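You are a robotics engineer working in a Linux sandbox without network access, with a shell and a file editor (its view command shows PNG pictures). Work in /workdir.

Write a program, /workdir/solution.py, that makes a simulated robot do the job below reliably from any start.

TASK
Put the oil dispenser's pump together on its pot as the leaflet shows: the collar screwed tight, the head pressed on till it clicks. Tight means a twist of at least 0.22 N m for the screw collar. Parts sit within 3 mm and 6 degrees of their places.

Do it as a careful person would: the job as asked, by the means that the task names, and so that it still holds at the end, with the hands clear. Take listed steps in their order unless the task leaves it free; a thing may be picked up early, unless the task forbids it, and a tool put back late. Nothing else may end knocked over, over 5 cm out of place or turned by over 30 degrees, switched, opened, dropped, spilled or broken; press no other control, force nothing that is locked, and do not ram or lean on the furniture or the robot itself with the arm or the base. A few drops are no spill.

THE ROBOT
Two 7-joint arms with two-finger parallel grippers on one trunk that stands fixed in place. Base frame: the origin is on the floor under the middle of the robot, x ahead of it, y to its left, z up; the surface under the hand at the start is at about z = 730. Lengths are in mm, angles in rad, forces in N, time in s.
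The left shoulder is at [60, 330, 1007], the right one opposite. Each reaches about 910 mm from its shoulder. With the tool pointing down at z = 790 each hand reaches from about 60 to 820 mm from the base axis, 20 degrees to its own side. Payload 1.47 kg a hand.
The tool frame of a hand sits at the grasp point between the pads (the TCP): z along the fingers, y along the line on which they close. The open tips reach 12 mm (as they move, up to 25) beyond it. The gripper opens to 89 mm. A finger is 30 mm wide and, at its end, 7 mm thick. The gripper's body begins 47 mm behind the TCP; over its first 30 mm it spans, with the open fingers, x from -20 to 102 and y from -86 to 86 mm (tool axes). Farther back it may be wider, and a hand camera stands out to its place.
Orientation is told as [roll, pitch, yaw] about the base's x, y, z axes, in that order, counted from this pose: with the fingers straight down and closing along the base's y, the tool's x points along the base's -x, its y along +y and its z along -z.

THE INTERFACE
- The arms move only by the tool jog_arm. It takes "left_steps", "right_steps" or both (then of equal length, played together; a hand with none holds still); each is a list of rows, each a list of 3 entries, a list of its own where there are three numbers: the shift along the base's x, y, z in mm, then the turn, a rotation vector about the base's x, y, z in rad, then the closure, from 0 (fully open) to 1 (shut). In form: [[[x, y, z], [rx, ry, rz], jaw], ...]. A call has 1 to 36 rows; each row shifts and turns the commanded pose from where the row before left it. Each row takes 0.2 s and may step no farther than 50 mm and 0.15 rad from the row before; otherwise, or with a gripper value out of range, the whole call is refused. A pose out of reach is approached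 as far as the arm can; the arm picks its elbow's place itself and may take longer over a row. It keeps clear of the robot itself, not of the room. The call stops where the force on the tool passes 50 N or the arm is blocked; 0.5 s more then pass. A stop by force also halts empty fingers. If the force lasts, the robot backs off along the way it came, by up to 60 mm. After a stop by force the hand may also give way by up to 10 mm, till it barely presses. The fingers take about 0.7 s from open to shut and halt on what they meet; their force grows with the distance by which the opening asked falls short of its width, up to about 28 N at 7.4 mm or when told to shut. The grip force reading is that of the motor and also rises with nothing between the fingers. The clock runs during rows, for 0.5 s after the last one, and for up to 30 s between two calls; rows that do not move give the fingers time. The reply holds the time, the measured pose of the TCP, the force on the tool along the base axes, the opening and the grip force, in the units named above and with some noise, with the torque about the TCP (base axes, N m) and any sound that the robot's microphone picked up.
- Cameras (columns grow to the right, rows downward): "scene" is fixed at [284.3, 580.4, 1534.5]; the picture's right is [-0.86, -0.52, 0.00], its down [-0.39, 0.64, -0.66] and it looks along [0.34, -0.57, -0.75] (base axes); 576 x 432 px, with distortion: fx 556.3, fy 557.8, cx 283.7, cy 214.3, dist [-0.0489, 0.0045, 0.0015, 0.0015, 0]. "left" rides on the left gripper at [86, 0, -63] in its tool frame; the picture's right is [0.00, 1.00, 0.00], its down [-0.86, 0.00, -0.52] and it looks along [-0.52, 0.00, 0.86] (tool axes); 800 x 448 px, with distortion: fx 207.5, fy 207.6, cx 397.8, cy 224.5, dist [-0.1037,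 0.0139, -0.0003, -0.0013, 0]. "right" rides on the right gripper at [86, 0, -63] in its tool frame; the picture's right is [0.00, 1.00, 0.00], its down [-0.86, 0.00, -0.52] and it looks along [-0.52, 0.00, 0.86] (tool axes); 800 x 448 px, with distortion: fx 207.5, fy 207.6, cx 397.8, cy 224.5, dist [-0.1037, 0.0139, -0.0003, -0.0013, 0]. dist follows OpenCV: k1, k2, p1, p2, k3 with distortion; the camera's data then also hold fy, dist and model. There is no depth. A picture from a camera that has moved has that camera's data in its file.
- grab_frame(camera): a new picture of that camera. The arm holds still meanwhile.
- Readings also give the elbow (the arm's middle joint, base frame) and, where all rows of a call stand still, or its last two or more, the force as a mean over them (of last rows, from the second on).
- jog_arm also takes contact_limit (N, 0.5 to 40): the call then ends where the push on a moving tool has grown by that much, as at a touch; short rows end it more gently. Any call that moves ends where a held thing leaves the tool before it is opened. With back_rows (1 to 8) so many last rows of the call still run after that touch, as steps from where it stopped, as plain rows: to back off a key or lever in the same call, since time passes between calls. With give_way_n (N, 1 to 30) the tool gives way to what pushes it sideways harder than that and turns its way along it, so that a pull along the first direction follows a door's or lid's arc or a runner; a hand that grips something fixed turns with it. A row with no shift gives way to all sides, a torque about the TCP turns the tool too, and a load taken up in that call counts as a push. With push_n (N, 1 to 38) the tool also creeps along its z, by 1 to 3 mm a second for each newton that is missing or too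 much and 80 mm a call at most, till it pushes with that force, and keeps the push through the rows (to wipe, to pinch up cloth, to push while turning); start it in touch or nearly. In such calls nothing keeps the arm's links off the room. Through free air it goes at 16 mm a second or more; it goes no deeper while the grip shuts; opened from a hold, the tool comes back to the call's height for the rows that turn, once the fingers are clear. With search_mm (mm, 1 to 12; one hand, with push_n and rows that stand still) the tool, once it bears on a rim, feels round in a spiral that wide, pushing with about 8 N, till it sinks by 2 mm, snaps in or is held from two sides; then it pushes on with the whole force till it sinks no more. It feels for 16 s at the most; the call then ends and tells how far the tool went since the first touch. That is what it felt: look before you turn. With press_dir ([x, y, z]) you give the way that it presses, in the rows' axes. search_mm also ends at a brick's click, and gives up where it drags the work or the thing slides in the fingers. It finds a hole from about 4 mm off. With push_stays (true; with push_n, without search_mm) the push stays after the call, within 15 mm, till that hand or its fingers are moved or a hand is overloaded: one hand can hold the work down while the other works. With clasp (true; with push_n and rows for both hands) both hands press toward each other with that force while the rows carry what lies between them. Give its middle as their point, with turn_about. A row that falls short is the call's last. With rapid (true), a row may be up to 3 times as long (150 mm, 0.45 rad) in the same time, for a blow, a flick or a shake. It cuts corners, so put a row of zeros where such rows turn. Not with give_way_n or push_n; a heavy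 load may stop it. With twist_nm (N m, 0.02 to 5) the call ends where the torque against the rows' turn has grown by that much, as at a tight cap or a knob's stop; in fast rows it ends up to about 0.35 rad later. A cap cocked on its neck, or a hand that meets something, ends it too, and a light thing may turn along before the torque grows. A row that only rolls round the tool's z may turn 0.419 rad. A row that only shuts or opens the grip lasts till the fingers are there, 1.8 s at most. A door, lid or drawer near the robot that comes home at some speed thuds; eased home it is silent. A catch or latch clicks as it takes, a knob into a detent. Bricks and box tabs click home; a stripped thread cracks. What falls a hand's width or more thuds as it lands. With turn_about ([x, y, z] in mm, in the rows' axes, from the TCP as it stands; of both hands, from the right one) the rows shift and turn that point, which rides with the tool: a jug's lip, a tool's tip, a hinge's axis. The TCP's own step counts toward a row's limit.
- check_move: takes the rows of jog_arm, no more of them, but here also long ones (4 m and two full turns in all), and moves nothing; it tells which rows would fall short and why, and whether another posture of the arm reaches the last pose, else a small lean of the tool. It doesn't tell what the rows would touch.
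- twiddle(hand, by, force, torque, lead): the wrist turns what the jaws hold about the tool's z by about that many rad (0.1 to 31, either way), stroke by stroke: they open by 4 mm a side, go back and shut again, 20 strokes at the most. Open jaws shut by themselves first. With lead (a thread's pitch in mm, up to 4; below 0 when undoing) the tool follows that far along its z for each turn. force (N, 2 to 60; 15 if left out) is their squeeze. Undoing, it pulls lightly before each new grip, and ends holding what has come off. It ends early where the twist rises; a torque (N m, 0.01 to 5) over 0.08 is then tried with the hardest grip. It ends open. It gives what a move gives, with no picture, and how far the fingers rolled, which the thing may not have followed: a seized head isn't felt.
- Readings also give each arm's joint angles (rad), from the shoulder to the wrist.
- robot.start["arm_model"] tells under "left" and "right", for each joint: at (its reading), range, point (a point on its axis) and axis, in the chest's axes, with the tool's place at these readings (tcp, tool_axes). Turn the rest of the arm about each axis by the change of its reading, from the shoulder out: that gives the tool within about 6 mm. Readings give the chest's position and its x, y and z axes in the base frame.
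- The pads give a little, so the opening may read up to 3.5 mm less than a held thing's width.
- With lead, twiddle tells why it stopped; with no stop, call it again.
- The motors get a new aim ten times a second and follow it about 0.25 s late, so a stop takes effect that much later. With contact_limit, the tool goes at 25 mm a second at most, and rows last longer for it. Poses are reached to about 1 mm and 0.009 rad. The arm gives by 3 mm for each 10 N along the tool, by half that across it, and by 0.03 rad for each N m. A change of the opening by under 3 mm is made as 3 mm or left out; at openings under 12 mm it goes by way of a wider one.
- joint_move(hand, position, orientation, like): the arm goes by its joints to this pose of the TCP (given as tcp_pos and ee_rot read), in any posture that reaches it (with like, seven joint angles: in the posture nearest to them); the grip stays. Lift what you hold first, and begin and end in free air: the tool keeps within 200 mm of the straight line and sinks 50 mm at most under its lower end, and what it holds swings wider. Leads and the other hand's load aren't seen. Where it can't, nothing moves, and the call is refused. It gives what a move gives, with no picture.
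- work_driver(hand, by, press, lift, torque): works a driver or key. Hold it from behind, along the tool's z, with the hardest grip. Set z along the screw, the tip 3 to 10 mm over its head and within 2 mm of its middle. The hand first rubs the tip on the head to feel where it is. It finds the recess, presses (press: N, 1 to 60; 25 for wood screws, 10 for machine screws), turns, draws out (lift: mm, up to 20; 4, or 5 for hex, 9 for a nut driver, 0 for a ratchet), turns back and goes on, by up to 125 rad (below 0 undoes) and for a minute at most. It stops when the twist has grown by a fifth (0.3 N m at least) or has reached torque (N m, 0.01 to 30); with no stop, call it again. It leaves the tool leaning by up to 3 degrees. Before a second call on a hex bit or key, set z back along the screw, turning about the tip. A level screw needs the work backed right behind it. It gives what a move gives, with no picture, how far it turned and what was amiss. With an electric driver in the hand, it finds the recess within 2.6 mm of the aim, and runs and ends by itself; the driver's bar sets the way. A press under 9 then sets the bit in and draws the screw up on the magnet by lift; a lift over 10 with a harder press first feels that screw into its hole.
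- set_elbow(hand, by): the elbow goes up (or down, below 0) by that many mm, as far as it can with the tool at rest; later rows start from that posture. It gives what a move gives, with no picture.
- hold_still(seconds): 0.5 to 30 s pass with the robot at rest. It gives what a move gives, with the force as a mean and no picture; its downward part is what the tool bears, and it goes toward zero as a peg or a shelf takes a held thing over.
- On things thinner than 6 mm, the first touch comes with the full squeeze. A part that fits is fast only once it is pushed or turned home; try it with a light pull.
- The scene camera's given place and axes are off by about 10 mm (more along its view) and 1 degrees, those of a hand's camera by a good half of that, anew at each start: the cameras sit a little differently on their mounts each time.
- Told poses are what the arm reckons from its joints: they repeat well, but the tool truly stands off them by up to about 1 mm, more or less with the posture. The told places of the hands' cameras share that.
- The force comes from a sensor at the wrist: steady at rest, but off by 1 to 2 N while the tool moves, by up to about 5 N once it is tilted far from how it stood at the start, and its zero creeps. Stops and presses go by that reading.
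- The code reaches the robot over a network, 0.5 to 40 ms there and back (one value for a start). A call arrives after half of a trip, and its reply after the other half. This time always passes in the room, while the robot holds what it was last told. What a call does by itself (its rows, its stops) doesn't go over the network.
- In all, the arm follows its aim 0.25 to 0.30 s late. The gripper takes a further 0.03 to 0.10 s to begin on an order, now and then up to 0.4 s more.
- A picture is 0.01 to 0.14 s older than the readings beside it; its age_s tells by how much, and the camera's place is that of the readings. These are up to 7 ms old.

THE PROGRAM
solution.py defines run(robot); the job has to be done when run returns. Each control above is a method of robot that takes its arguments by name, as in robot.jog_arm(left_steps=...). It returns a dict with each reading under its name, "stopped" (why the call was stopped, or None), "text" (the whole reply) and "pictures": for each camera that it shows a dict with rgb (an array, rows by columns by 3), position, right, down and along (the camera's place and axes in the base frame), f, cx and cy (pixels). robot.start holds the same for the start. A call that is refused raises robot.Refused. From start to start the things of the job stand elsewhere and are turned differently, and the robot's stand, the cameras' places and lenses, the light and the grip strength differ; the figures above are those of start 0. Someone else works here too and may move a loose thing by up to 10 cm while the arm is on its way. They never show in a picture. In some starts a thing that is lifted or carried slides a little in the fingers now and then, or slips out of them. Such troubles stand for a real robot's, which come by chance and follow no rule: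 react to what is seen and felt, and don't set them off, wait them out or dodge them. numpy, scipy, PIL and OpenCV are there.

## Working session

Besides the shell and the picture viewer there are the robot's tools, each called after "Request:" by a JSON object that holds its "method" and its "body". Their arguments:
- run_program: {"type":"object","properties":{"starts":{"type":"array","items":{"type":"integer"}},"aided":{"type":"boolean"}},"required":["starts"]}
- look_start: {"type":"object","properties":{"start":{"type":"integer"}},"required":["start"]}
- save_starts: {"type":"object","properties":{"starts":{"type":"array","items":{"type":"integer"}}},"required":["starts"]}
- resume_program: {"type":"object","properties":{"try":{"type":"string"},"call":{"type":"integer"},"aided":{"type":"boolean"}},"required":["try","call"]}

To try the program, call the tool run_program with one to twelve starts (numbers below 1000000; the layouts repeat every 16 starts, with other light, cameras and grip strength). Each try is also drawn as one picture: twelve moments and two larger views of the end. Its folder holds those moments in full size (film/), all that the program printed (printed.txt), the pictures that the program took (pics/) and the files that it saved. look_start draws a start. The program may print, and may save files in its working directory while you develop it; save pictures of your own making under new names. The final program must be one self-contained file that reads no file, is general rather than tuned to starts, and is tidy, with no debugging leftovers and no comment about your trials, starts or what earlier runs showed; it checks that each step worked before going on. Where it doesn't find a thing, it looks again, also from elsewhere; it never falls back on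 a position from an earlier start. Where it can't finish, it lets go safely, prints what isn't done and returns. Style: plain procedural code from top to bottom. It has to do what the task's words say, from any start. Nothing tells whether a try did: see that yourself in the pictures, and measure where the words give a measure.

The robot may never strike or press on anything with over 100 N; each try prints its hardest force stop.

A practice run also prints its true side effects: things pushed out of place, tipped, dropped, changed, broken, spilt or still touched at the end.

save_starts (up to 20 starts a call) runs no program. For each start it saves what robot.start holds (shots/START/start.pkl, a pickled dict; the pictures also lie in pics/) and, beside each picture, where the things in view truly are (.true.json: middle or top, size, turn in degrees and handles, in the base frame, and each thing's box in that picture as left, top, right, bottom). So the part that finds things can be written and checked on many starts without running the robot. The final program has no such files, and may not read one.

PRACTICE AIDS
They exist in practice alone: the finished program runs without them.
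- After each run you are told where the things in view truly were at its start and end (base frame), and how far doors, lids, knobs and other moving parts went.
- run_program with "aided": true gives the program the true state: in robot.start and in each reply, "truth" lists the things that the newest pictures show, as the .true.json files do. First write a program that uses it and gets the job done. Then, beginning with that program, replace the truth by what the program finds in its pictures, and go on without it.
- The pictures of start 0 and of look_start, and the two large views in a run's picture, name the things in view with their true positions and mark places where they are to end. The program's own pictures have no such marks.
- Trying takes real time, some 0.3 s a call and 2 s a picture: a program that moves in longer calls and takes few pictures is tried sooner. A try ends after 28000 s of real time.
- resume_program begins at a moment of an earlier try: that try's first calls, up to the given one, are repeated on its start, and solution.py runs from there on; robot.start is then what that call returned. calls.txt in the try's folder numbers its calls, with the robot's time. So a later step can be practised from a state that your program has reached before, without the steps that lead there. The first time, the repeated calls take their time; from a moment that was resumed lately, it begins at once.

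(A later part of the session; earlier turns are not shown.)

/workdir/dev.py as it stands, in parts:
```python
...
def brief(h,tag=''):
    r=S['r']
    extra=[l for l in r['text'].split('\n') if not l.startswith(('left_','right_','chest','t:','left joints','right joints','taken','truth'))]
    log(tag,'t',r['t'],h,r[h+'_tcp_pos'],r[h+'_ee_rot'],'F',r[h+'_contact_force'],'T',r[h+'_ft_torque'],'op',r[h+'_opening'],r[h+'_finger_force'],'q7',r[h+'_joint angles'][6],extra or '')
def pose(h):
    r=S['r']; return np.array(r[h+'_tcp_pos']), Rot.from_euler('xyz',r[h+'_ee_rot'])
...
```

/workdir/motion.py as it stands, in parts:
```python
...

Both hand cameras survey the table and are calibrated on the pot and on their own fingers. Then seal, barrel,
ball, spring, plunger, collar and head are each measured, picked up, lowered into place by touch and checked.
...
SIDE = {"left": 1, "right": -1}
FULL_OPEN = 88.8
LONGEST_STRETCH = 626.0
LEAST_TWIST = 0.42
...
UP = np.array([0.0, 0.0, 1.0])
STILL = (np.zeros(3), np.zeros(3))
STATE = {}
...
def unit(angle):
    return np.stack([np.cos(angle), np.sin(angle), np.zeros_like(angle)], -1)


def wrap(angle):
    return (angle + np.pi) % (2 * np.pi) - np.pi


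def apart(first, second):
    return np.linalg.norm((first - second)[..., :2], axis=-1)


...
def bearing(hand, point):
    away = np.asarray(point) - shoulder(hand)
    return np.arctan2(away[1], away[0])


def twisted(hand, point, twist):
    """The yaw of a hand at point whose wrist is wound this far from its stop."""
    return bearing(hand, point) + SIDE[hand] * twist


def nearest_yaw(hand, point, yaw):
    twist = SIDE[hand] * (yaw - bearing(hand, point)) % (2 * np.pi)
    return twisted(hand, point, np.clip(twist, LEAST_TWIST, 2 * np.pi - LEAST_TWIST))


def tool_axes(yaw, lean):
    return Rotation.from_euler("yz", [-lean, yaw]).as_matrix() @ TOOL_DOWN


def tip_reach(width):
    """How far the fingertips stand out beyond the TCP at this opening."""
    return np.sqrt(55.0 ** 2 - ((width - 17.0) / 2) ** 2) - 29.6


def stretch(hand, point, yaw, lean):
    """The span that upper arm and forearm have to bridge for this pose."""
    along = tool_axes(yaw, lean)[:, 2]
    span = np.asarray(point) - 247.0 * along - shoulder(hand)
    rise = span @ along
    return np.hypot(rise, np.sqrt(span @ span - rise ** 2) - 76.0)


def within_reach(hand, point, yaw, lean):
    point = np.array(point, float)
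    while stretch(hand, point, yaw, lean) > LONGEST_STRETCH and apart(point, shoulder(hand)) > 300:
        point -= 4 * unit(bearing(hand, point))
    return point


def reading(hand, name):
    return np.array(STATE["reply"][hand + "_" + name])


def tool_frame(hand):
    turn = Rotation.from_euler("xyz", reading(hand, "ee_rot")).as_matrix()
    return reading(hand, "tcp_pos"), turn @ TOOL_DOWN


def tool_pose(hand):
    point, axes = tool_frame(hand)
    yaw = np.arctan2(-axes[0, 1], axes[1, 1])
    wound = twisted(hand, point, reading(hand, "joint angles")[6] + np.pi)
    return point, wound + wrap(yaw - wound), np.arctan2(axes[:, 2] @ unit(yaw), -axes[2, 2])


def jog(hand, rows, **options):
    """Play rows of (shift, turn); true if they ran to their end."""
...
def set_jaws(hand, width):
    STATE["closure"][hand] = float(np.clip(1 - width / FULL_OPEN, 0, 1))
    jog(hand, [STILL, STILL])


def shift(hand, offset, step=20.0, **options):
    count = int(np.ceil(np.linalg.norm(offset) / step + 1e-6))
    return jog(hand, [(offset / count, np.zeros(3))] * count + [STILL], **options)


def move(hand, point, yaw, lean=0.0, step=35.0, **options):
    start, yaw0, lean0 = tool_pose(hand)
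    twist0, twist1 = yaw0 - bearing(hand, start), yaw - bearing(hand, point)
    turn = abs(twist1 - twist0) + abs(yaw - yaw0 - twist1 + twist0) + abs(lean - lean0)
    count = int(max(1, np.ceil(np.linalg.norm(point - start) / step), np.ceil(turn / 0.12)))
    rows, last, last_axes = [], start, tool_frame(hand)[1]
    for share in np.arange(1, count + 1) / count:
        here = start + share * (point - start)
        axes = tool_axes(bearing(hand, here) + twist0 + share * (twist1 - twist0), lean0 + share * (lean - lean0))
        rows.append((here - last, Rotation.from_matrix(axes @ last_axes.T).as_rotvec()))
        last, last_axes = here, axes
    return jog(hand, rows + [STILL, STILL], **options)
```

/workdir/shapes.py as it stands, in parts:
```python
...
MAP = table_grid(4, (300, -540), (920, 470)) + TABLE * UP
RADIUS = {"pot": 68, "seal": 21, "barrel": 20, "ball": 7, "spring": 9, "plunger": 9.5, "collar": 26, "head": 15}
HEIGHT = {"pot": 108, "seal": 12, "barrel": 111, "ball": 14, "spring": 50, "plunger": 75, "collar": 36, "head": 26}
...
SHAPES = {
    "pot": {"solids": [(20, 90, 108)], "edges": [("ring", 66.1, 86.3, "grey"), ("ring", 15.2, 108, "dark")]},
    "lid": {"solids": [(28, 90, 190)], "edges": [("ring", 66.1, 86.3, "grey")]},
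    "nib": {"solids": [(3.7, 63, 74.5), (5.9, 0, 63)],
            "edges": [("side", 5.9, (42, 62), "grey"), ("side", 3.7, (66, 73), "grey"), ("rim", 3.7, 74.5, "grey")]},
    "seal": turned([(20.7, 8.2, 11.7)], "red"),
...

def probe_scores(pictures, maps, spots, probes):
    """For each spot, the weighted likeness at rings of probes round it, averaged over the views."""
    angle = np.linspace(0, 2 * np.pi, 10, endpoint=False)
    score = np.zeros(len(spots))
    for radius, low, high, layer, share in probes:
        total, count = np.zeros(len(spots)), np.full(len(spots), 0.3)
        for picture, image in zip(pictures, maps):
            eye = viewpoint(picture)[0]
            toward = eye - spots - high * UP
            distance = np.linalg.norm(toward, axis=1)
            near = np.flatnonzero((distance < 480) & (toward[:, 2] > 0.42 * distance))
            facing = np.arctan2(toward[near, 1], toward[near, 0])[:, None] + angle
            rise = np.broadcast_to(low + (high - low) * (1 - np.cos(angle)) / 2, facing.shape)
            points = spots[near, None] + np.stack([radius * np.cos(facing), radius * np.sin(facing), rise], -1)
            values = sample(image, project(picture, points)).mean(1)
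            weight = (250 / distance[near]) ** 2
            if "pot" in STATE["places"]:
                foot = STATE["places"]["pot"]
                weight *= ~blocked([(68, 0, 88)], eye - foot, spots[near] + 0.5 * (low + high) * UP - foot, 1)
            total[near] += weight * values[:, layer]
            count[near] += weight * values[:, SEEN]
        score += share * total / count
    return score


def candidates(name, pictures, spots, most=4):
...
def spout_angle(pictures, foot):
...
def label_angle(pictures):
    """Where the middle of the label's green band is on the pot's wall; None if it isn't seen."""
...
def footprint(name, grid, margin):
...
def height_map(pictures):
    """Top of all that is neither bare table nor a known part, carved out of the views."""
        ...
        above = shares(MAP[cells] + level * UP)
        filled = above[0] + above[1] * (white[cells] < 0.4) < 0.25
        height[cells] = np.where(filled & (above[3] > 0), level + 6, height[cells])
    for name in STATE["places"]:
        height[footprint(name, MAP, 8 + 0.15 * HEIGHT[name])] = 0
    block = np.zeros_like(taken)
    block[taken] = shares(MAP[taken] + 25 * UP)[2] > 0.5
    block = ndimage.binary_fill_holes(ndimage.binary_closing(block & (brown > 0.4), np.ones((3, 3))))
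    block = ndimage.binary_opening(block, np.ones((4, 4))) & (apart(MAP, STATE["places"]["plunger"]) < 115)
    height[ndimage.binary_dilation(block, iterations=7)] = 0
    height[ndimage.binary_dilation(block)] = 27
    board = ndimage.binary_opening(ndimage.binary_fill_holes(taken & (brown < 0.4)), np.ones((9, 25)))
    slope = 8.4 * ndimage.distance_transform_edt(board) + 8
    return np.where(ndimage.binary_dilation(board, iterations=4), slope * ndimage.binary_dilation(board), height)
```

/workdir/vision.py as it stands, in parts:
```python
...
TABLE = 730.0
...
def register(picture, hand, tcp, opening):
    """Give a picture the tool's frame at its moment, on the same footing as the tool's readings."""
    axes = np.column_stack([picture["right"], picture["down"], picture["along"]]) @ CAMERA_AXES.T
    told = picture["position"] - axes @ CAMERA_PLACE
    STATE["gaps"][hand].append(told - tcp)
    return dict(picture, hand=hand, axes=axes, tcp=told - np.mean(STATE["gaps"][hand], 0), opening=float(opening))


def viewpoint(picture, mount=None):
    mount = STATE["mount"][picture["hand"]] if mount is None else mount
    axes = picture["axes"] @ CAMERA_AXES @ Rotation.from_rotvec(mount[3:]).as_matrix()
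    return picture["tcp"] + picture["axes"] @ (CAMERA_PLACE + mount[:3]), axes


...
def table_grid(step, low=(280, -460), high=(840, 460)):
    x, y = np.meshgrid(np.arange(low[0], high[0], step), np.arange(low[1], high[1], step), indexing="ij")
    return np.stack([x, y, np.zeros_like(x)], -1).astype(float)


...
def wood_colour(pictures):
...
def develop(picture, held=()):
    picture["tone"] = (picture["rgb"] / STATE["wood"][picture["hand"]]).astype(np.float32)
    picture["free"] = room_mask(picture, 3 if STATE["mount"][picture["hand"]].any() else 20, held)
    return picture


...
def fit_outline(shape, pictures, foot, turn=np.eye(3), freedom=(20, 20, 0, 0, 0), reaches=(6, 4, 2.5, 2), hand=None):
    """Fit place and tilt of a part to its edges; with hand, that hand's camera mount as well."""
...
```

```bash
cd /workdir && df -h . | tail -1 && ls runs/017_start16/pics | head -5 && ls runs/017_start16/pics | wc -l && cat > main.py <<'EOF'
from shapes import *

# ---------------------------------------------------------------- looking

ORDER = ("seal", "barrel", "ball", "spring", "plunger", "collar", "head")
WIDTH = {"seal": 41.4, "barrel": 24.4, "ball": 14, "spring": 18, "plunger": 12, "collar": 52, "head": 30}
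GRIP = {"seal": 6.5, "barrel": 101, "ball": 2.5, "spring": 39, "plunger": 52, "collar": 8, "head": 5}
MOUTH = {"seal": 108, "barrel": 112, "ball": 128, "spring": 128, "plunger": 128, "collar": 171, "head": 171}
SEAT = {"seal": 100, "barrel": 17, "ball": 32, "spring": 46, "plunger": 96, "collar": 96, "head": 160}
STAND = {"plunger": 6.0}
CRUISE = 960.0
SURVEY = ((400, 300), (530, 300), (660, 300), (660, 100), (530, 100), (400, 100))
ROUND_POT = ((0.4, 960, -70, 60), (0.4, 900, -30, -50), (1.7, 900, -30, 0), (1.7, 980, -70, 40),
             (3.1, 980, -70, -50), (3.1, 900, -30, 0), (4.6, 900, -30, 0), (4.6, 980, -70, -40))


def snap(hand, held=()):
    picture = STATE["robot"].grab_frame(camera=hand)["pictures"][hand]
    return develop(register(picture, hand, reading(hand, "tcp_pos"), reading(hand, "opening")), held)


def at_height(point, height):
    return np.array([point[0], point[1], height], float)


def travel(hand, point, yaw, lean=0.0, height=CRUISE):
    """Go up to a clear height, across, and straight to point."""
    start, yaw0, lean0 = tool_pose(hand)
    legs = [(at_height(start, height), yaw0, lean0)] * int(start[2] < height - 3)
    legs += [(at_height(point, height), yaw, lean)] * int(point[2] < height - 3) + [(point, yaw, lean)]
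    for leg in legs:
        if not move(hand, *leg) and STATE["reply"]["stopped"]:
            return False
    return True


def park(hand):
    point = np.array([330.0, 380.0 * SIDE[hand], 1050.0])
    if np.linalg.norm(reading(hand, "tcp_pos") - point) > 20:
        travel(hand, point, twisted(hand, point, LEAST_TWIST))


def use(hand):
    park("left" if hand == "right" else "right")


def survey(hand):
    use(hand)
    set_jaws(hand, FULL_OPEN)
    pictures = []
    for x, y in SURVEY:
        point = np.array([x, SIDE[hand] * y, 945.0])
        travel(hand, point, twisted(hand, point, max(0.25, -SIDE[hand] * bearing(hand, point))), height=945)
        pictures.append(snap(hand))
    return pictures


def find(name, pictures):
    """The best match for a part anywhere on the table, or None."""
    spots = table_grid(6 if name == "pot" else 3).reshape(-1, 3) + (TABLE + STAND.get(name, 0)) * UP
    if name != "pot":
        spots = spots[apart(spots, STATE["places"]["pot"]) > RADIUS["pot"]]
    found = candidates(name, pictures, spots, 2)
    note("find", name, found)
    return found[0][0] if found and found[0][1] > 0.5 else None


def calibrate(hand, pictures):
    """Learn how this hand's camera sits, and the table's level, from views all round the pot."""
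    for _ in range(3):
        pot = find("pot", pictures)
        if pot is None:
            pictures = survey("left") + survey("right")
            continue
        use(hand)
        pictures, toward = [], bearing(hand, pot)
        for twist, height, outward, aside in ROUND_POT:
            point = at_height(pot + outward * unit(toward) + aside * unit(toward + np.pi / 2), height)
            travel(hand, point, twisted(hand, point, twist), height=900)
            pictures.append(snap(hand))
        pot, _, support = fit_outline(SHAPES["pot"], pictures, pot, freedom=(20, 20, 5, 0.005, 0.005),
                                      reaches=(30, 24, 16, 12, 8, 5, 3, 2, 2), hand=hand)
        note("calibrated", hand, pot, support, STATE["mount"][hand], true="pot")
        if support > 0.7:
            STATE["places"]["pot"], STATE["level"][hand] = pot, pot[2]
            return pictures
        STATE["mount"][hand] = np.zeros(6)
        pictures = pictures[-2:] + survey(hand)
    raise RuntimeError("the pot was not found")


def map_table(pictures):
    """Note where the pot and the loose parts stand, and how high everything else is."""
    places = STATE["places"]
    for name in ["pot"] + STATE["loose"]:
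        foot = find(name, pictures)
        places.pop(name, None)
        if foot is not None:
            near = sorted(pictures, key=lambda picture: np.linalg.norm(viewpoint(picture)[0] - foot))[:5]
            places[name] = fit_outline(SHAPES["lid" if name == "pot" else name], near, foot, reaches=(8, 5, 3, 2))[0]
            note("mapped", name, places[name], true=name)
        elif name == "pot":
            raise RuntimeError("the pot was not found")
    if "head" in places:
        STATE["spout"] = spout_angle(pictures, places["head"])
    STATE["heights"] = height_map(pictures)


def get_to_know_table():
    pictures = []
    for hand in SIDE:
        views = survey(hand)
        STATE["wood"][hand] = wood_colour(views)
        pictures += [develop(picture) for picture in views]
    for hand in ("right", "left"):
        pictures = pictures + calibrate(hand, pictures)
    map_table([develop(picture) for picture in pictures])
    STATE["label"] = label_angle(pictures)
    note("label", STATE["label"], STATE["spout"])


def measure(name, pictures, foot):
    """The place of a part that is expected near foot; None if the newest picture doesn't show it there."""
    found = candidates(name, pictures[-1:], foot + table_grid(1.5, (-12, -12), (13, 13)).reshape(-1, 3), 1)
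    if not found or found[0][1] < 0.4:
        note("measure lost", name, found, true=name)
        return None
    foot, _, support = fit_outline(SHAPES[name], pictures, found[0][0], freedom=(20, 20, 0.3, 0, 0))
    note("measure", name, foot, "score %.2f support %.2f" % (found[0][1], support), true=name)
    return foot


# ---------------------------------------------------------------- picking up

def gripper_boxes(width):
    """The gripper as boxes that reach up without end: x from, x to, half width, lowest point (tool axes)."""
    half, tip = width / 2, tip_reach(width)
    return np.array([(-15, 15, half + 10, tip), (-17, 17, half + 28, tip - 30), (-17, 17, half + 42, tip - 45),
                     (-20, 45, 50, -47), (45, 104, 25, -45), (-45, 110, 90, -75)])


def obstacles(name):
    """Points on the sides and tops of all that stands round a part."""
    heights = STATE["heights"].copy()
    for other in STATE["places"]:
        if other != name:
            top = 88 if other == "pot" else HEIGHT[other] + STAND.get(other, 0)
            heights = np.maximum(heights, top * footprint(other, MAP, 2))
    heights[apart(MAP, STATE["places"]["pot"]) < 30] = MOUTH[name]
    distance = apart(MAP, STATE["places"][name])
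    edge = (ndimage.minimum_filter(heights, 3) < heights) & (distance < 190) & (distance > RADIUS[name])
    points = [(MAP + (heights - drop)[..., None] * UP)[edge & (heights > drop)] for drop in (0, 30, 60, 90)]
    return np.vstack(points + [STATE["places"][name] + (0, 0, -500)])


def grip_point(name, foot, axes):
    rise = GRIP[name] + 15 * np.hypot(axes[0, 2], axes[1, 2])
    return foot + rise * UP - tip_reach(WIDTH[name]) * axes[:, 2]


def clearance(points, tcp, axes, width):
    x, y, z = ((points - tcp) @ axes).T[..., None]
    low, high, half, tip = gripper_boxes(width).T
    gaps = np.stack([np.maximum(low - x, x - high), np.abs(y) - half, z - tip])
    return (np.linalg.norm(np.maximum(gaps, 0), axis=0) + np.minimum(gaps.max(0), 0)).min()


def yaw_at_pot(hand, name, picked_yaw):
    pot = STATE["places"]["pot"]
    if name == "head" and STATE["label"] is not None:
        return nearest_yaw(hand, pot, picked_yaw + STATE["label"] - STATE["spout"])
    return twisted(hand, pot, LEAST_TWIST + 0.1)


def plan_grip(name):
    """The hand, yaw and lean that reach both the part and the pot and leave the gripper the most room."""
    foot, pot, points = STATE["places"][name], STATE["places"]["pot"], obstacles(name)
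    plans = []
    for hand in [hand for hand in SIDE if SIDE[hand] * foot[1] > -170]:
        for lean in (0.0, 0.09, 0.17, 0.26):
            for twist in np.linspace(LEAST_TWIST, 2 * np.pi - LEAST_TWIST, 40):
                yaw = twisted(hand, foot, twist)
                if name == "head" and abs(np.sin(yaw - STATE["spout"])) > 0.5:
                    continue
                axes, pot_yaw = tool_axes(yaw, lean), yaw_at_pot(hand, name, yaw)
                tcp = grip_point(name, foot, axes)
                over = grip_point(name, pot + (MOUTH[name] + 10) * UP, tool_axes(pot_yaw, lean))
                span = max(stretch(hand, tcp + 60 * UP, yaw, lean), stretch(hand, over, pot_yaw, lean))
                if span > LONGEST_STRETCH:
                    continue
                room = clearance(points, tcp, axes, WIDTH[name] + 14)
                worth = min(room, 10) + 0.2 * min(room, 25) - 25 * lean - 0.2 * twist - 0.06 * max(span - 590, 0)
                if name == "head" and STATE["label"] is not None:
                    worth -= 4 * (abs(wrap(pot_yaw - yaw - STATE["label"] + STATE["spout"])) > 0.01)
                plans.append((worth, hand, yaw, lean, room, span))
    if not plans:
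        raise RuntimeError("the %s is out of reach" % name)
    note("plan", name, max(plans))
    return max(plans)[1:4]


def settle(hand, offset, target):
    """Bring the point at this offset in the tool's axes to target, going by the measured pose."""
    for _ in range(4):
        tcp, axes = tool_frame(hand)
        gap = target - tcp - axes @ offset
        if np.linalg.norm(gap) < 0.3:
            break
        shift(hand, gap)


def pick_up(name):
    """One try at taking a part from the table; gives the hand that holds it, or None."""
    if name not in STATE["places"]:
        return None
    hand, yaw, lean = plan_grip(name)
    axes = tool_axes(yaw, lean)
    foot = at_height(STATE["places"][name], STATE["level"][hand] + STAND.get(name, 0))
    use(hand)
    set_jaws(hand, WIDTH[name] + 14)
    clear = HEIGHT[name] - GRIP[name] + 14
    travel(hand, at_height(grip_point(name, foot, axes), CRUISE), yaw, lean)
    pictures = []
    for rise in (clear + 45, clear, 0):
        pictures.append(snap(hand))
        foot = measure(name, pictures, foot)
        if foot is None:
            return None
        point = grip_point(name, foot, axes)
        if rise:
            arrived = move(hand, point + rise * UP, yaw, lean, step=20, contact_limit=8)
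        else:
            settle(hand, np.zeros(3), point + clear * UP)
            arrived = shift(hand, -clear * UP, step=3, contact_limit=4)
        if not arrived:
            return None
    foot = measure(name, pictures + [snap(hand)], foot)
    if foot is None:
        return None
    settle(hand, np.zeros(3), grip_point(name, foot, axes))
    set_jaws(hand, 0)
    if not holds(hand, name):
        return None
    tcp, axes = tool_frame(hand)
    STATE["held"] = (foot - tcp) @ axes * (1, 0, 1)
    STATE["upright"] = axes[2] * (1, 0, 1)
    note("gripped", name, STATE["held"], hand=hand, held=name)
    shift(hand, 50 * UP, step=10)
    return hand


def holds(hand, name):
    return -4.5 < reading(hand, "opening") - WIDTH[name] < 2.5


# ---------------------------------------------------------------- putting in

PECKS = [np.zeros(3)] + [0.8 * ring * unit(angle + ring) for ring in (1, 2, 3)
                         for angle in np.linspace(0, 2 * np.pi, 6 * ring, endpoint=False)]


def held_foot(hand):
    tcp, axes = tool_frame(hand)
    return tcp + axes @ STATE["held"]


def depth(hand):
    """The height of the held part's foot over the table."""
    return held_foot(hand)[2] - STATE["level"][hand]


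def held_bodies(name):
    ring = (RADIUS[name] + 3) * unit(np.linspace(0, 2 * np.pi, 16))
    bodies = [STATE["held"] + np.vstack([ring + height * STATE["upright"] for height in (-3, HEIGHT[name] + 3)])]
    return bodies


def lower(hand, height, step=1.0, limit=3.5):
    """Lower the held part's foot to this height over the table; false if it meets something on the way."""
    return shift(hand, (height - depth(hand)) * UP, step=step, contact_limit=limit)


def feel_in(hand, aim, start, inside, end):
    """Try round aim, from the height start down, till the foot is past the height inside; it stops at end."""
    for peck in PECKS:
        settle(hand, STATE["held"], at_height(aim + peck, STATE["level"][hand] + start))
        lower(hand, end)
        note("peck", peck, "depth %.1f" % depth(hand), held_foot(hand) - aim, hand=hand)
        if depth(hand) < inside:
            return True
        start = min(start, depth(hand) + 2)
        shift(hand, (start - depth(hand)) * UP)
    return False


def find_mouth(hand, name, yaw, lean):
    """Carry the part over the pot and measure the axis that it has to go down."""
    axes, pot = tool_axes(yaw, lean), at_height(STATE["places"]["pot"], STATE["level"][hand])
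    over = pot + (MOUTH[name] + 16) * UP - axes @ STATE["held"]
    height = max(CRUISE, over[2])
    pictures = []
    for aside in (-45, 45):
        point = over + aside * axes[:, 1] - 15 * unit(bearing(hand, pot))
        travel(hand, point, yaw, lean, height if aside < 0 else over[2])
        pictures.append(snap(hand, held_bodies(name)))
        note("carried", hand=hand, held=name)
    pot, _, support = fit_outline(SHAPES["lid"], pictures, pot, freedom=(20, 20, 0.3, 0, 0), reaches=(12, 8, 5, 3, 2))
    note("mouth", pot, "support %.2f" % support, true="pot")
    STATE["places"]["pot"] = aim = pot
    if name in ("ball", "spring", "plunger"):
        aim, _, support = fit_outline(SHAPES["barrel"], pictures, pot + SEAT["barrel"] * UP, freedom=(1, 1, 0.5, 0, 0))
        note("barrel", aim - pot, "support %.2f" % support)
    if name in ("collar", "head"):
        aim, _, support = fit_outline(SHAPES["nib"], pictures, pot + SEAT["plunger"] * UP, freedom=(1.5, 1.5, 0.5, 0, 0))
        note("nib", aim - pot, "support %.2f" % support)
    move(hand, at_height(aim - axes @ STATE["held"], over[2]), yaw, lean, step=20)
    return aim


def let_go(hand, name):
    set_jaws(hand, WIDTH[name] + 10)
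    jog(hand, [STILL] * 2)
    STATE["held"] = None
    shift(hand, max(STATE["level"][hand] + MOUTH[name] + 62 - reading(hand, "tcp_pos")[2], 25) * UP, step=10)


def press_head(hand):
    rest = reading(hand, "contact_force")[2]
    for _ in range(24):
        push = reading(hand, "contact_force")[2] - rest
        if push > 38:
            break
        jog(hand, [(-(1.5 if push < 30 else 0.8) * UP, np.zeros(3)), STILL, STILL])
        note("press head", "depth %.1f" % depth(hand), hand=hand)
        if "snap" in STATE["reply"]["text"] or "click" in STATE["reply"]["text"]:
            return True
    return False


def put_in(hand, name):
    _, yaw, lean = tool_pose(hand)
    aim = find_mouth(hand, name, yaw_at_pot(hand, name, yaw), lean)
    mouth, seat = MOUTH[name], SEAT[name]
    note("over", hand=hand, held=name, look=True)
    if name == "seal":
        done = feel_in(hand, aim, mouth + 2.5, mouth - 1.5, seat)
    elif name == "barrel":
        done = feel_in(hand, aim, mouth + 2.5, mouth - 4, mouth - 8)
        for _ in range(8):
            if done and depth(hand) > seat + 7 and not lower(hand, seat + 6, step=2.5, limit=6):
                note("rubs", "depth %.1f" % depth(hand), hand=hand)
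        if done:
            lower(hand, seat - 2)
    elif name == "ball":
        done = feel_in(hand, aim, mouth + 3, mouth + 0.5, mouth - 1)
    elif name == "spring":
        done = feel_in(hand, aim, mouth + 2.5, mouth - 4, mouth - 8)
        if done:
            lower(hand, mouth - GRIP[name] + 2, step=2, limit=5)
    elif name == "plunger":
        done = feel_in(hand, aim, mouth + 2.5, mouth - 4, mouth - 8)
        if done:
            lower(hand, seat + 5, step=2, limit=6) and lower(hand, seat - 2)
    elif name == "collar":
        settle(hand, STATE["held"], at_height(aim, STATE["level"][hand] + mouth + 4))
        lower(hand, 143, step=3)
        done = feel_in(hand, aim, 142, 124, 120) and feel_in(hand, STATE["places"]["pot"], 119, 109.5, 102)
        if done:
            jog(hand, [STILL] * 6, push_n=6)
    else:
        done = feel_in(hand, aim, mouth + 2.5, mouth - 1.5, seat) and press_head(hand)
    note("put", name, done, "depth %.1f" % depth(hand), hand=hand, held=name, look=True)
    if not done:
        raise RuntimeError("the %s does not go in" % name)
    let_go(hand, name)


# ---------------------------------------------------------------- finishing and checking

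def nearest_hand():
    return "left" if STATE["places"]["pot"][1] > 0 else "right"


def inspect(hand, name, twist=LEAST_TWIST + 0.1, lean=0.0):
    """Measure the pot and the part that was last put on it; gives the part's foot from the pot's, and the views."""
    pot = at_height(STATE["places"]["pot"], STATE["level"][hand])
    yaw, height = twisted(hand, pot, twist), STATE["level"][hand] + MOUTH[name] + 62
    pictures = []
    for aside in (45, -45):
        travel(hand, at_height(pot + aside * unit(yaw + np.pi / 2), height), yaw, lean, height)
        pictures.append(snap(hand))
    pot = fit_outline(SHAPES["lid"], pictures, pot, freedom=(20, 20, 0.3, 0, 0), reaches=(12, 8, 5, 3, 2))[0]
    STATE["places"]["pot"] = pot
    foot, axes, support = fit_outline(SHAPES["nib" if name == "plunger" else name], pictures, pot + SEAT[name] * UP,
                                      freedom=(2, 2, 8, 0.03, 0.03), reaches=(14, 10, 6, 4, 2.5, 2))
    note("inspect", name, foot - pot, axes[:, 2], "support %.2f" % support, true=name)
    return foot - pot, pictures


def press_seal(hand):
    pot = STATE["places"]["pot"]
    set_jaws(hand, 26)
    touch = pot + (SEAT["seal"] + HEIGHT["seal"] + tip_reach(26)) * UP
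    move(hand, touch + 9 * UP, tool_pose(hand)[1], step=20)
    settle(hand, np.zeros(3), touch + 9 * UP)
    shift(hand, -22 * UP, step=1, contact_limit=22)
    note("pressed seal", reading(hand, "tcp_pos") - touch, hand=hand)
    shift(hand, 25 * UP, step=10)


def take_on_pot(hand, name, foot, yaw):
    """Close an upright hand round a part that sits on the pot."""
    set_jaws(hand, WIDTH[name] + 14)
    point = grip_point(name, foot, tool_axes(yaw, 0))
    travel(hand, at_height(point, STATE["level"][hand] + MOUTH[name] + 55), yaw, height=900)
    move(hand, point + 30 * UP, yaw, step=20)
    shift(hand, point - reading(hand, "tcp_pos"), step=3, contact_limit=5)
    settle(hand, np.zeros(3), point)
    set_jaws(hand, 0)


def screw_collar(hand, foot):
    take_on_pot(hand, "collar", foot, twisted(hand, foot, np.pi))
    jog(hand, [STILL] * 6, push_n=6)
    for _ in range(8):
        STATE["reply"] = STATE["robot"].twiddle(hand=hand, by=7.0, force=20, lead=3, torque=0.15)
        note("twiddled", hand=hand, look=True, true="collar")
        if "twist at the wrist rose" in STATE["reply"]["text"]:
            break
    let_go(hand, "collar")


def tighten_collar(hand, foot):
    take_on_pot(hand, "collar", foot, twisted(hand, foot, np.pi))
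    jog(hand, [STILL] * 5, push_n=24)
    rest = reading(hand, "ft_torque")[2]
    twist = 0
    for _ in range(40):
        jog(hand, [(np.zeros(3), -0.035 * UP)] + [STILL] * 3, push_n=24)
        twist = reading(hand, "ft_torque")[2] - rest
        note("tighten %.2f" % twist, hand=hand)
        if twist > 0.38:
            break
    let_go(hand, "collar")
    return twist > 0.3


def fit_part(name):
    for _ in range(4):
        hand = pick_up(name)
        if hand:
            break
        for side in SIDE:
            set_jaws(side, max(reading(side, "opening"), WIDTH[name] + 14))
        map_table(survey("left") + survey("right"))
    else:
        raise RuntimeError("the %s could not be picked up" % name)
    STATE["loose"].remove(name)
    del STATE["places"][name]
    put_in(hand, name)
    if name in ("seal", "collar", "head"):
        hand = nearest_hand()
        use(hand)
    offset, pictures = inspect(hand, name)
    if name == "seal":
        press_seal(hand)
        inspect(hand, name)
    if name == "collar":
        screw_collar(hand, STATE["places"]["pot"] + (0, 0, offset[2]))
        offset, pictures = inspect(hand, name)
        tighten_collar(hand, STATE["places"]["pot"] + (0, 0, offset[2]))
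        offset, pictures = inspect(hand, name)
    if name == "head":
        note("spout", spout_angle(pictures, STATE["places"]["pot"] + offset), STATE["label"], true="head")


def run(robot):
    STATE.update(robot=robot, reply=robot.start, closure={hand: 0.0 for hand in SIDE}, held=None, places={}, level={},
                 gaps={hand: [] for hand in SIDE}, mount={hand: np.zeros(6) for hand in SIDE},
                 wood={hand: np.full(3, 100.0) for hand in SIDE}, loose=list(ORDER))
    try:
        get_to_know_table()
        for name in ORDER:
            fit_part(name)
        print("The pump is together.")
    except RuntimeError as trouble:
        print("Not done: %s." % trouble)
    for hand in SIDE:
        park(hand)
EOF
cat > harness.py <<'EOF'
import builtins, pickle, time, os, numpy as np
np.set_printoptions(precision=2, suppress=True, linewidth=250, legacy='1.25')
NAMES={'seal':'neck seal','barrel':'pump barrel','ball':'valve ball','spring':'pump spring','plunger':'pump plunger','collar':'screw collar','head':'pump head','pot':'dispenser pot'}
H={'T':{},'n':0,'pics':[],'seen':set()}
def log(*a):
    with open('log.txt','a') as f: print(*a,file=f)
def fmt(v):
    if isinstance(v,(float,np.floating)): return '%.2f'%v
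    if isinstance(v,(tuple,list)): return '('+' '.join(fmt(x) for x in v)+')'
    return str(v)
def true_foot(n):
    t=H['T'].get(NAMES[n])
    if t is None: return None
    c=np.array(t['centre'],float);c[2]=t['foot_top_z'][0]
    if n=='head': a=np.radians(t['yaw']);c=c+27*np.array([-np.sin(a),np.cos(a),0])
    return c
def extra(r):
    return [l[:230] for l in r['text'].split('\n') if l and not l.startswith(('left_','right_','chest','t:','left joints','right joints','taken','truth'))]
def note(*a,true=None,hand=None,held=None,look=False):
    import motion; S=motion.STATE
    s='#%d '%H['n']+' '.join(fmt(x) for x in a)
    if look and hand:
        import main; main.snap(hand)
    if hand:
        r=S['reply']; s+=' | %s F%s T%s op%.1f'%(hand[0],np.array(r[hand+'_contact_force']),np.array(r[hand+'_ft_torque']),r[hand+'_opening'])
    n=true or held
    if n and true_foot(n) is not None:
        t=H['T'][NAMES[n]]; s+=' | TRUE%s %s yaw %d tilt %d'%('' if NAMES[n] in H['seen'] else '(old)',true_foot(n),t['yaw'],t['tilt'])
        if held and S.get('held') is not None:
            tcp,ax=motion.tool_frame(hand); s+=' inhand err %s'%((true_foot(n)-tcp)@ax-S['held'])
    log(s)
builtins.note=note
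class Wrap:
    def __init__(s,robot): s.r=robot; s.start=robot.start; s.Refused=robot.Refused; s.upd(robot.start)
    def upd(s,r):
        if r.get('pictures') and 'truth' in r:
            H['seen']={t['name'] for t in r['truth']}
            for t in r['truth']:
                o=H['T'].get(t['name'])
                if o and np.linalg.norm(np.array(o['centre'])-t['centre'])>8 and t['foot_top_z'][0]<740: log('#%d   MOVED'%H['n'],t['name'],o['centre'],'->',t['centre'],'tilt',t['tilt'])
                H['T'][t['name']]=t
    def __getattr__(s,name):
        def call(**k):
            r=getattr(s.r,name)(**k); H['n']+=1; s.upd(r)
            if name=='grab_frame':
                import motion; S=motion.STATE; h=k['camera']
                H['pics'].append(dict({a:b for a,b in r['pictures'][h].items() if a!='rgb'},call=H['n'],hand=h,tcp=S['reply'][h+'_tcp_pos'],opening=S['reply'][h+'_opening'],T=dict(H['T']),held=S.get('held'),upright=S.get('upright'),loose=list(S['loose'])))
            else:
                e=[x for x in extra(r) if 'changed by as much' not in x]
                if e: log('#%d   %s t=%.0f'%(H['n'],name,r.get('t',0)),e)
            return r
        return call
def go(robot):
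    import main, motion, traceback
    t=time.time()
    try: main.run(Wrap(robot))
    except Exception: log(traceback.format_exc()); raise
    finally:
        S=motion.STATE
        log('END calls',H['n'],'pics',len(H['pics']),'real %.0f'%(time.time()-t),'sim',S['reply'].get('t'))
        pickle.dump({'pics':H['pics'],'state':{k:v for k,v in S.items() if k not in('robot','reply','last')}},open('meta.pkl','wb'))
EOF
cat > devsol.py <<'EOF'
import harness
def run(robot): harness.go(robot)
EOF
cp devsol.py solution.py
python - <<'EOF'
import re
s=open('/workdir/motion.py').read()
s=s.replace("""    start, yaw0, lean0 = tool_pose(hand)
    twist0, twist1""","""    \"\"\"Go straight toward a pose, drawing in wherever the way is out of reach.\"\"\"
    start, yaw0, lean0 = tool_pose(hand)
    twist0, twist1""")
s=s.replace("""        axes = tool_axes(bearing(hand, here) + twist0 + share * (twist1 - twist0), lean0 + share * (lean - lean0))
""","""        angles = bearing(hand, here) + twist0 + share * (twist1 - twist0), lean0 + share * (lean - lean0)
        here, axes = within_reach(hand, here, *angles), tool_axes(*angles)
""")
s=s.replace("point -= 4 * unit(bearing(hand, point))","point -= unit(bearing(hand, point))")
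s=s.replace("step=35.0","step=30.0")
open('/workdir/motion.py','w').write(s)
s=open('/workdir/shapes.py').read()
s=s.replace("""& (apart(MAP, STATE["places"]["plunger"]) < 115)
""","""
    if "plunger" in STATE["places"]:
        block &= apart(MAP, STATE["places"]["plunger"]) < 115
""").replace("np.ones((4, 4))) \n","np.ones((4, 4)))\n")
open('/workdir/shapes.py','w').write(s)
EOF
python -c "import harness,main"
```

```text
/dev/vda        252G  2.7G   79G   4% /
000_left.json
000_left.png
000_right.json
000_right.png
000_scene.json
90
```

Request:
{"method": "run_program", "body": {"starts": [32], "aided": true}}

```text
start 32: the program crashed; ended at 0 s after 0 calls; force stops 0; side effects: none; picture: runs/018_start32/film.png
truly, at the start (base frame, mm): dispenser pot middle [560.0, 92.0, 784.0], turned -96.0 degrees; neck seal middle [414.0, 129.0, 736.0], turned -118.0 degrees; pump barrel middle [700.0, 90.0, 785.0], turned 73.0 degrees; valve ball middle [709.0, -4.0, 737.0], turned 124.0 degrees; pump spring middle [392.0, 13.0, 755.0], turned 52.0 degrees; pump plunger middle [589.0, 270.0, 773.0], turned -104.0 degrees; screw collar middle [598.0, -47.0, 748.0], turned -77.0 degrees; pump head middle [453.0, -125.0, 743.0], turned 19.0 degrees; strainer cover middle [606.0, -280.0, 777.0], turned 90.0 degrees; ball rest middle [496.0, -30.0, 734.0], turned 90.0 degrees; new mesh middle [536.0, -330.0, 761.0], turned 90.0 degrees; thumb nut middle [486.0, -390.0, 738.0], turned 90.0 degrees; clogged mesh middle [686.0, -280.0, 761.0], turned 90.0 degrees; drying block middle [589.0, 270.0, 743.0], turned -104.0 degrees; mesh retainer middle [656.0, -370.0, 737.0], turned 90.0 degrees
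truly, at the end (base frame, mm): dispenser pot middle [560.0, 92.0, 784.0], turned -96.0 degrees; neck seal middle [414.0, 129.0, 736.0], turned -118.0 degrees; pump barrel middle [700.0, 90.0, 785.0], turned 73.0 degrees; valve ball middle [709.0, -4.0, 737.0], turned 124.0 degrees; pump spring middle [392.0, 13.0, 755.0], turned 52.0 degrees; pump plunger middle [589.0, 270.0, 773.0], turned -104.0 degrees; screw collar middle [598.0, -47.0, 748.0], turned -77.0 degrees; pump head middle [453.0, -125.0, 743.0], turned 19.0 degrees; strainer cover middle [606.0, -280.0, 777.0], turned 90.0 degrees; ball rest middle [496.0, -30.0, 734.0], turned 90.0 degrees; new mesh middle [536.0, -330.0, 761.0], turned 90.0 degrees; thumb nut middle [486.0, -390.0, 738.0], turned 90.0 degrees; clogged mesh middle [686.0, -280.0, 761.0], turned 90.0 degrees; drying block middle [589.0, 270.0, 743.0], turned -104.0 degrees; mesh retainer middle [656.0, -370.0, 737.0], turned 90.0 degrees
Traceback (most recent call last):
  File "solution.py", line 1, in <module>
    import harness
ModuleNotFoundError: No module named 'harness'
```

```bash
cd /workdir && sed -i '1i import sys; sys.path.insert(0,"/workdir")' devsol.py && cp devsol.py solution.py
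```

```text
(no output)
```

Request:
{"method": "run_program", "body": {"starts": [32], "aided": true}}

```text
start 32: the program ran to its end; ended at 625 s after 490 calls; force stops 0; side effects: dp plunger is still touched; picture: runs/019_start32/film.png
truly, at the start (base frame, mm): dispenser pot middle [560.0, 92.0, 784.0], turned -96.0 degrees; neck seal middle [414.0, 129.0, 736.0], turned -118.0 degrees; pump barrel middle [700.0, 90.0, 785.0], turned 73.0 degrees; valve ball middle [709.0, -4.0, 737.0], turned 124.0 degrees; pump spring middle [392.0, 13.0, 755.0], turned 52.0 degrees; pump plunger middle [589.0, 270.0, 773.0], turned -104.0 degrees; screw collar middle [598.0, -47.0, 748.0], turned -77.0 degrees; pump head middle [453.0, -125.0, 743.0], turned 19.0 degrees; strainer cover middle [606.0, -280.0, 777.0], turned 90.0 degrees; ball rest middle [496.0, -30.0, 734.0], turned 90.0 degrees; new mesh middle [536.0, -330.0, 761.0], turned 90.0 degrees; thumb nut middle [486.0, -390.0, 738.0], turned 90.0 degrees; clogged mesh middle [686.0, -280.0, 761.0], turned 90.0 degrees; drying block middle [589.0, 270.0, 743.0], turned -104.0 degrees; mesh retainer middle [656.0, -370.0, 737.0], turned 90.0 degrees
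truly, at the end (base frame, mm): dispenser pot middle [560.0, 92.0, 784.0], turned -96.0 degrees; neck seal middle [560.0, 92.0, 836.0], turned -108.0 degrees; pump barrel middle [560.0, 92.0, 802.0], turned 74.0 degrees; valve ball middle [733.0, 22.0, 737.0], turned 143.0 degrees; pump plunger middle [339.0, 386.0, 1010.0], turned -86.0 degrees; screw collar middle [598.0, -47.0, 748.0], turned -77.0 degrees; pump head middle [453.0, -125.0, 743.0], turned 19.0 degrees; thumb nut middle [486.0, -390.0, 738.0], turned 90.0 degrees; new mesh middle [536.0, -330.0, 761.0], turned 90.0 degrees; strainer cover middle [606.0, -280.0, 777.0], turned 90.0 degrees; drying block middle [589.0, 270.0, 743.0], turned -104.0 degrees; small coconut oil bottle middle [486.0, 687.0, 788.0], turned -90.0 degrees
Not done: the plunger does not go in.
```

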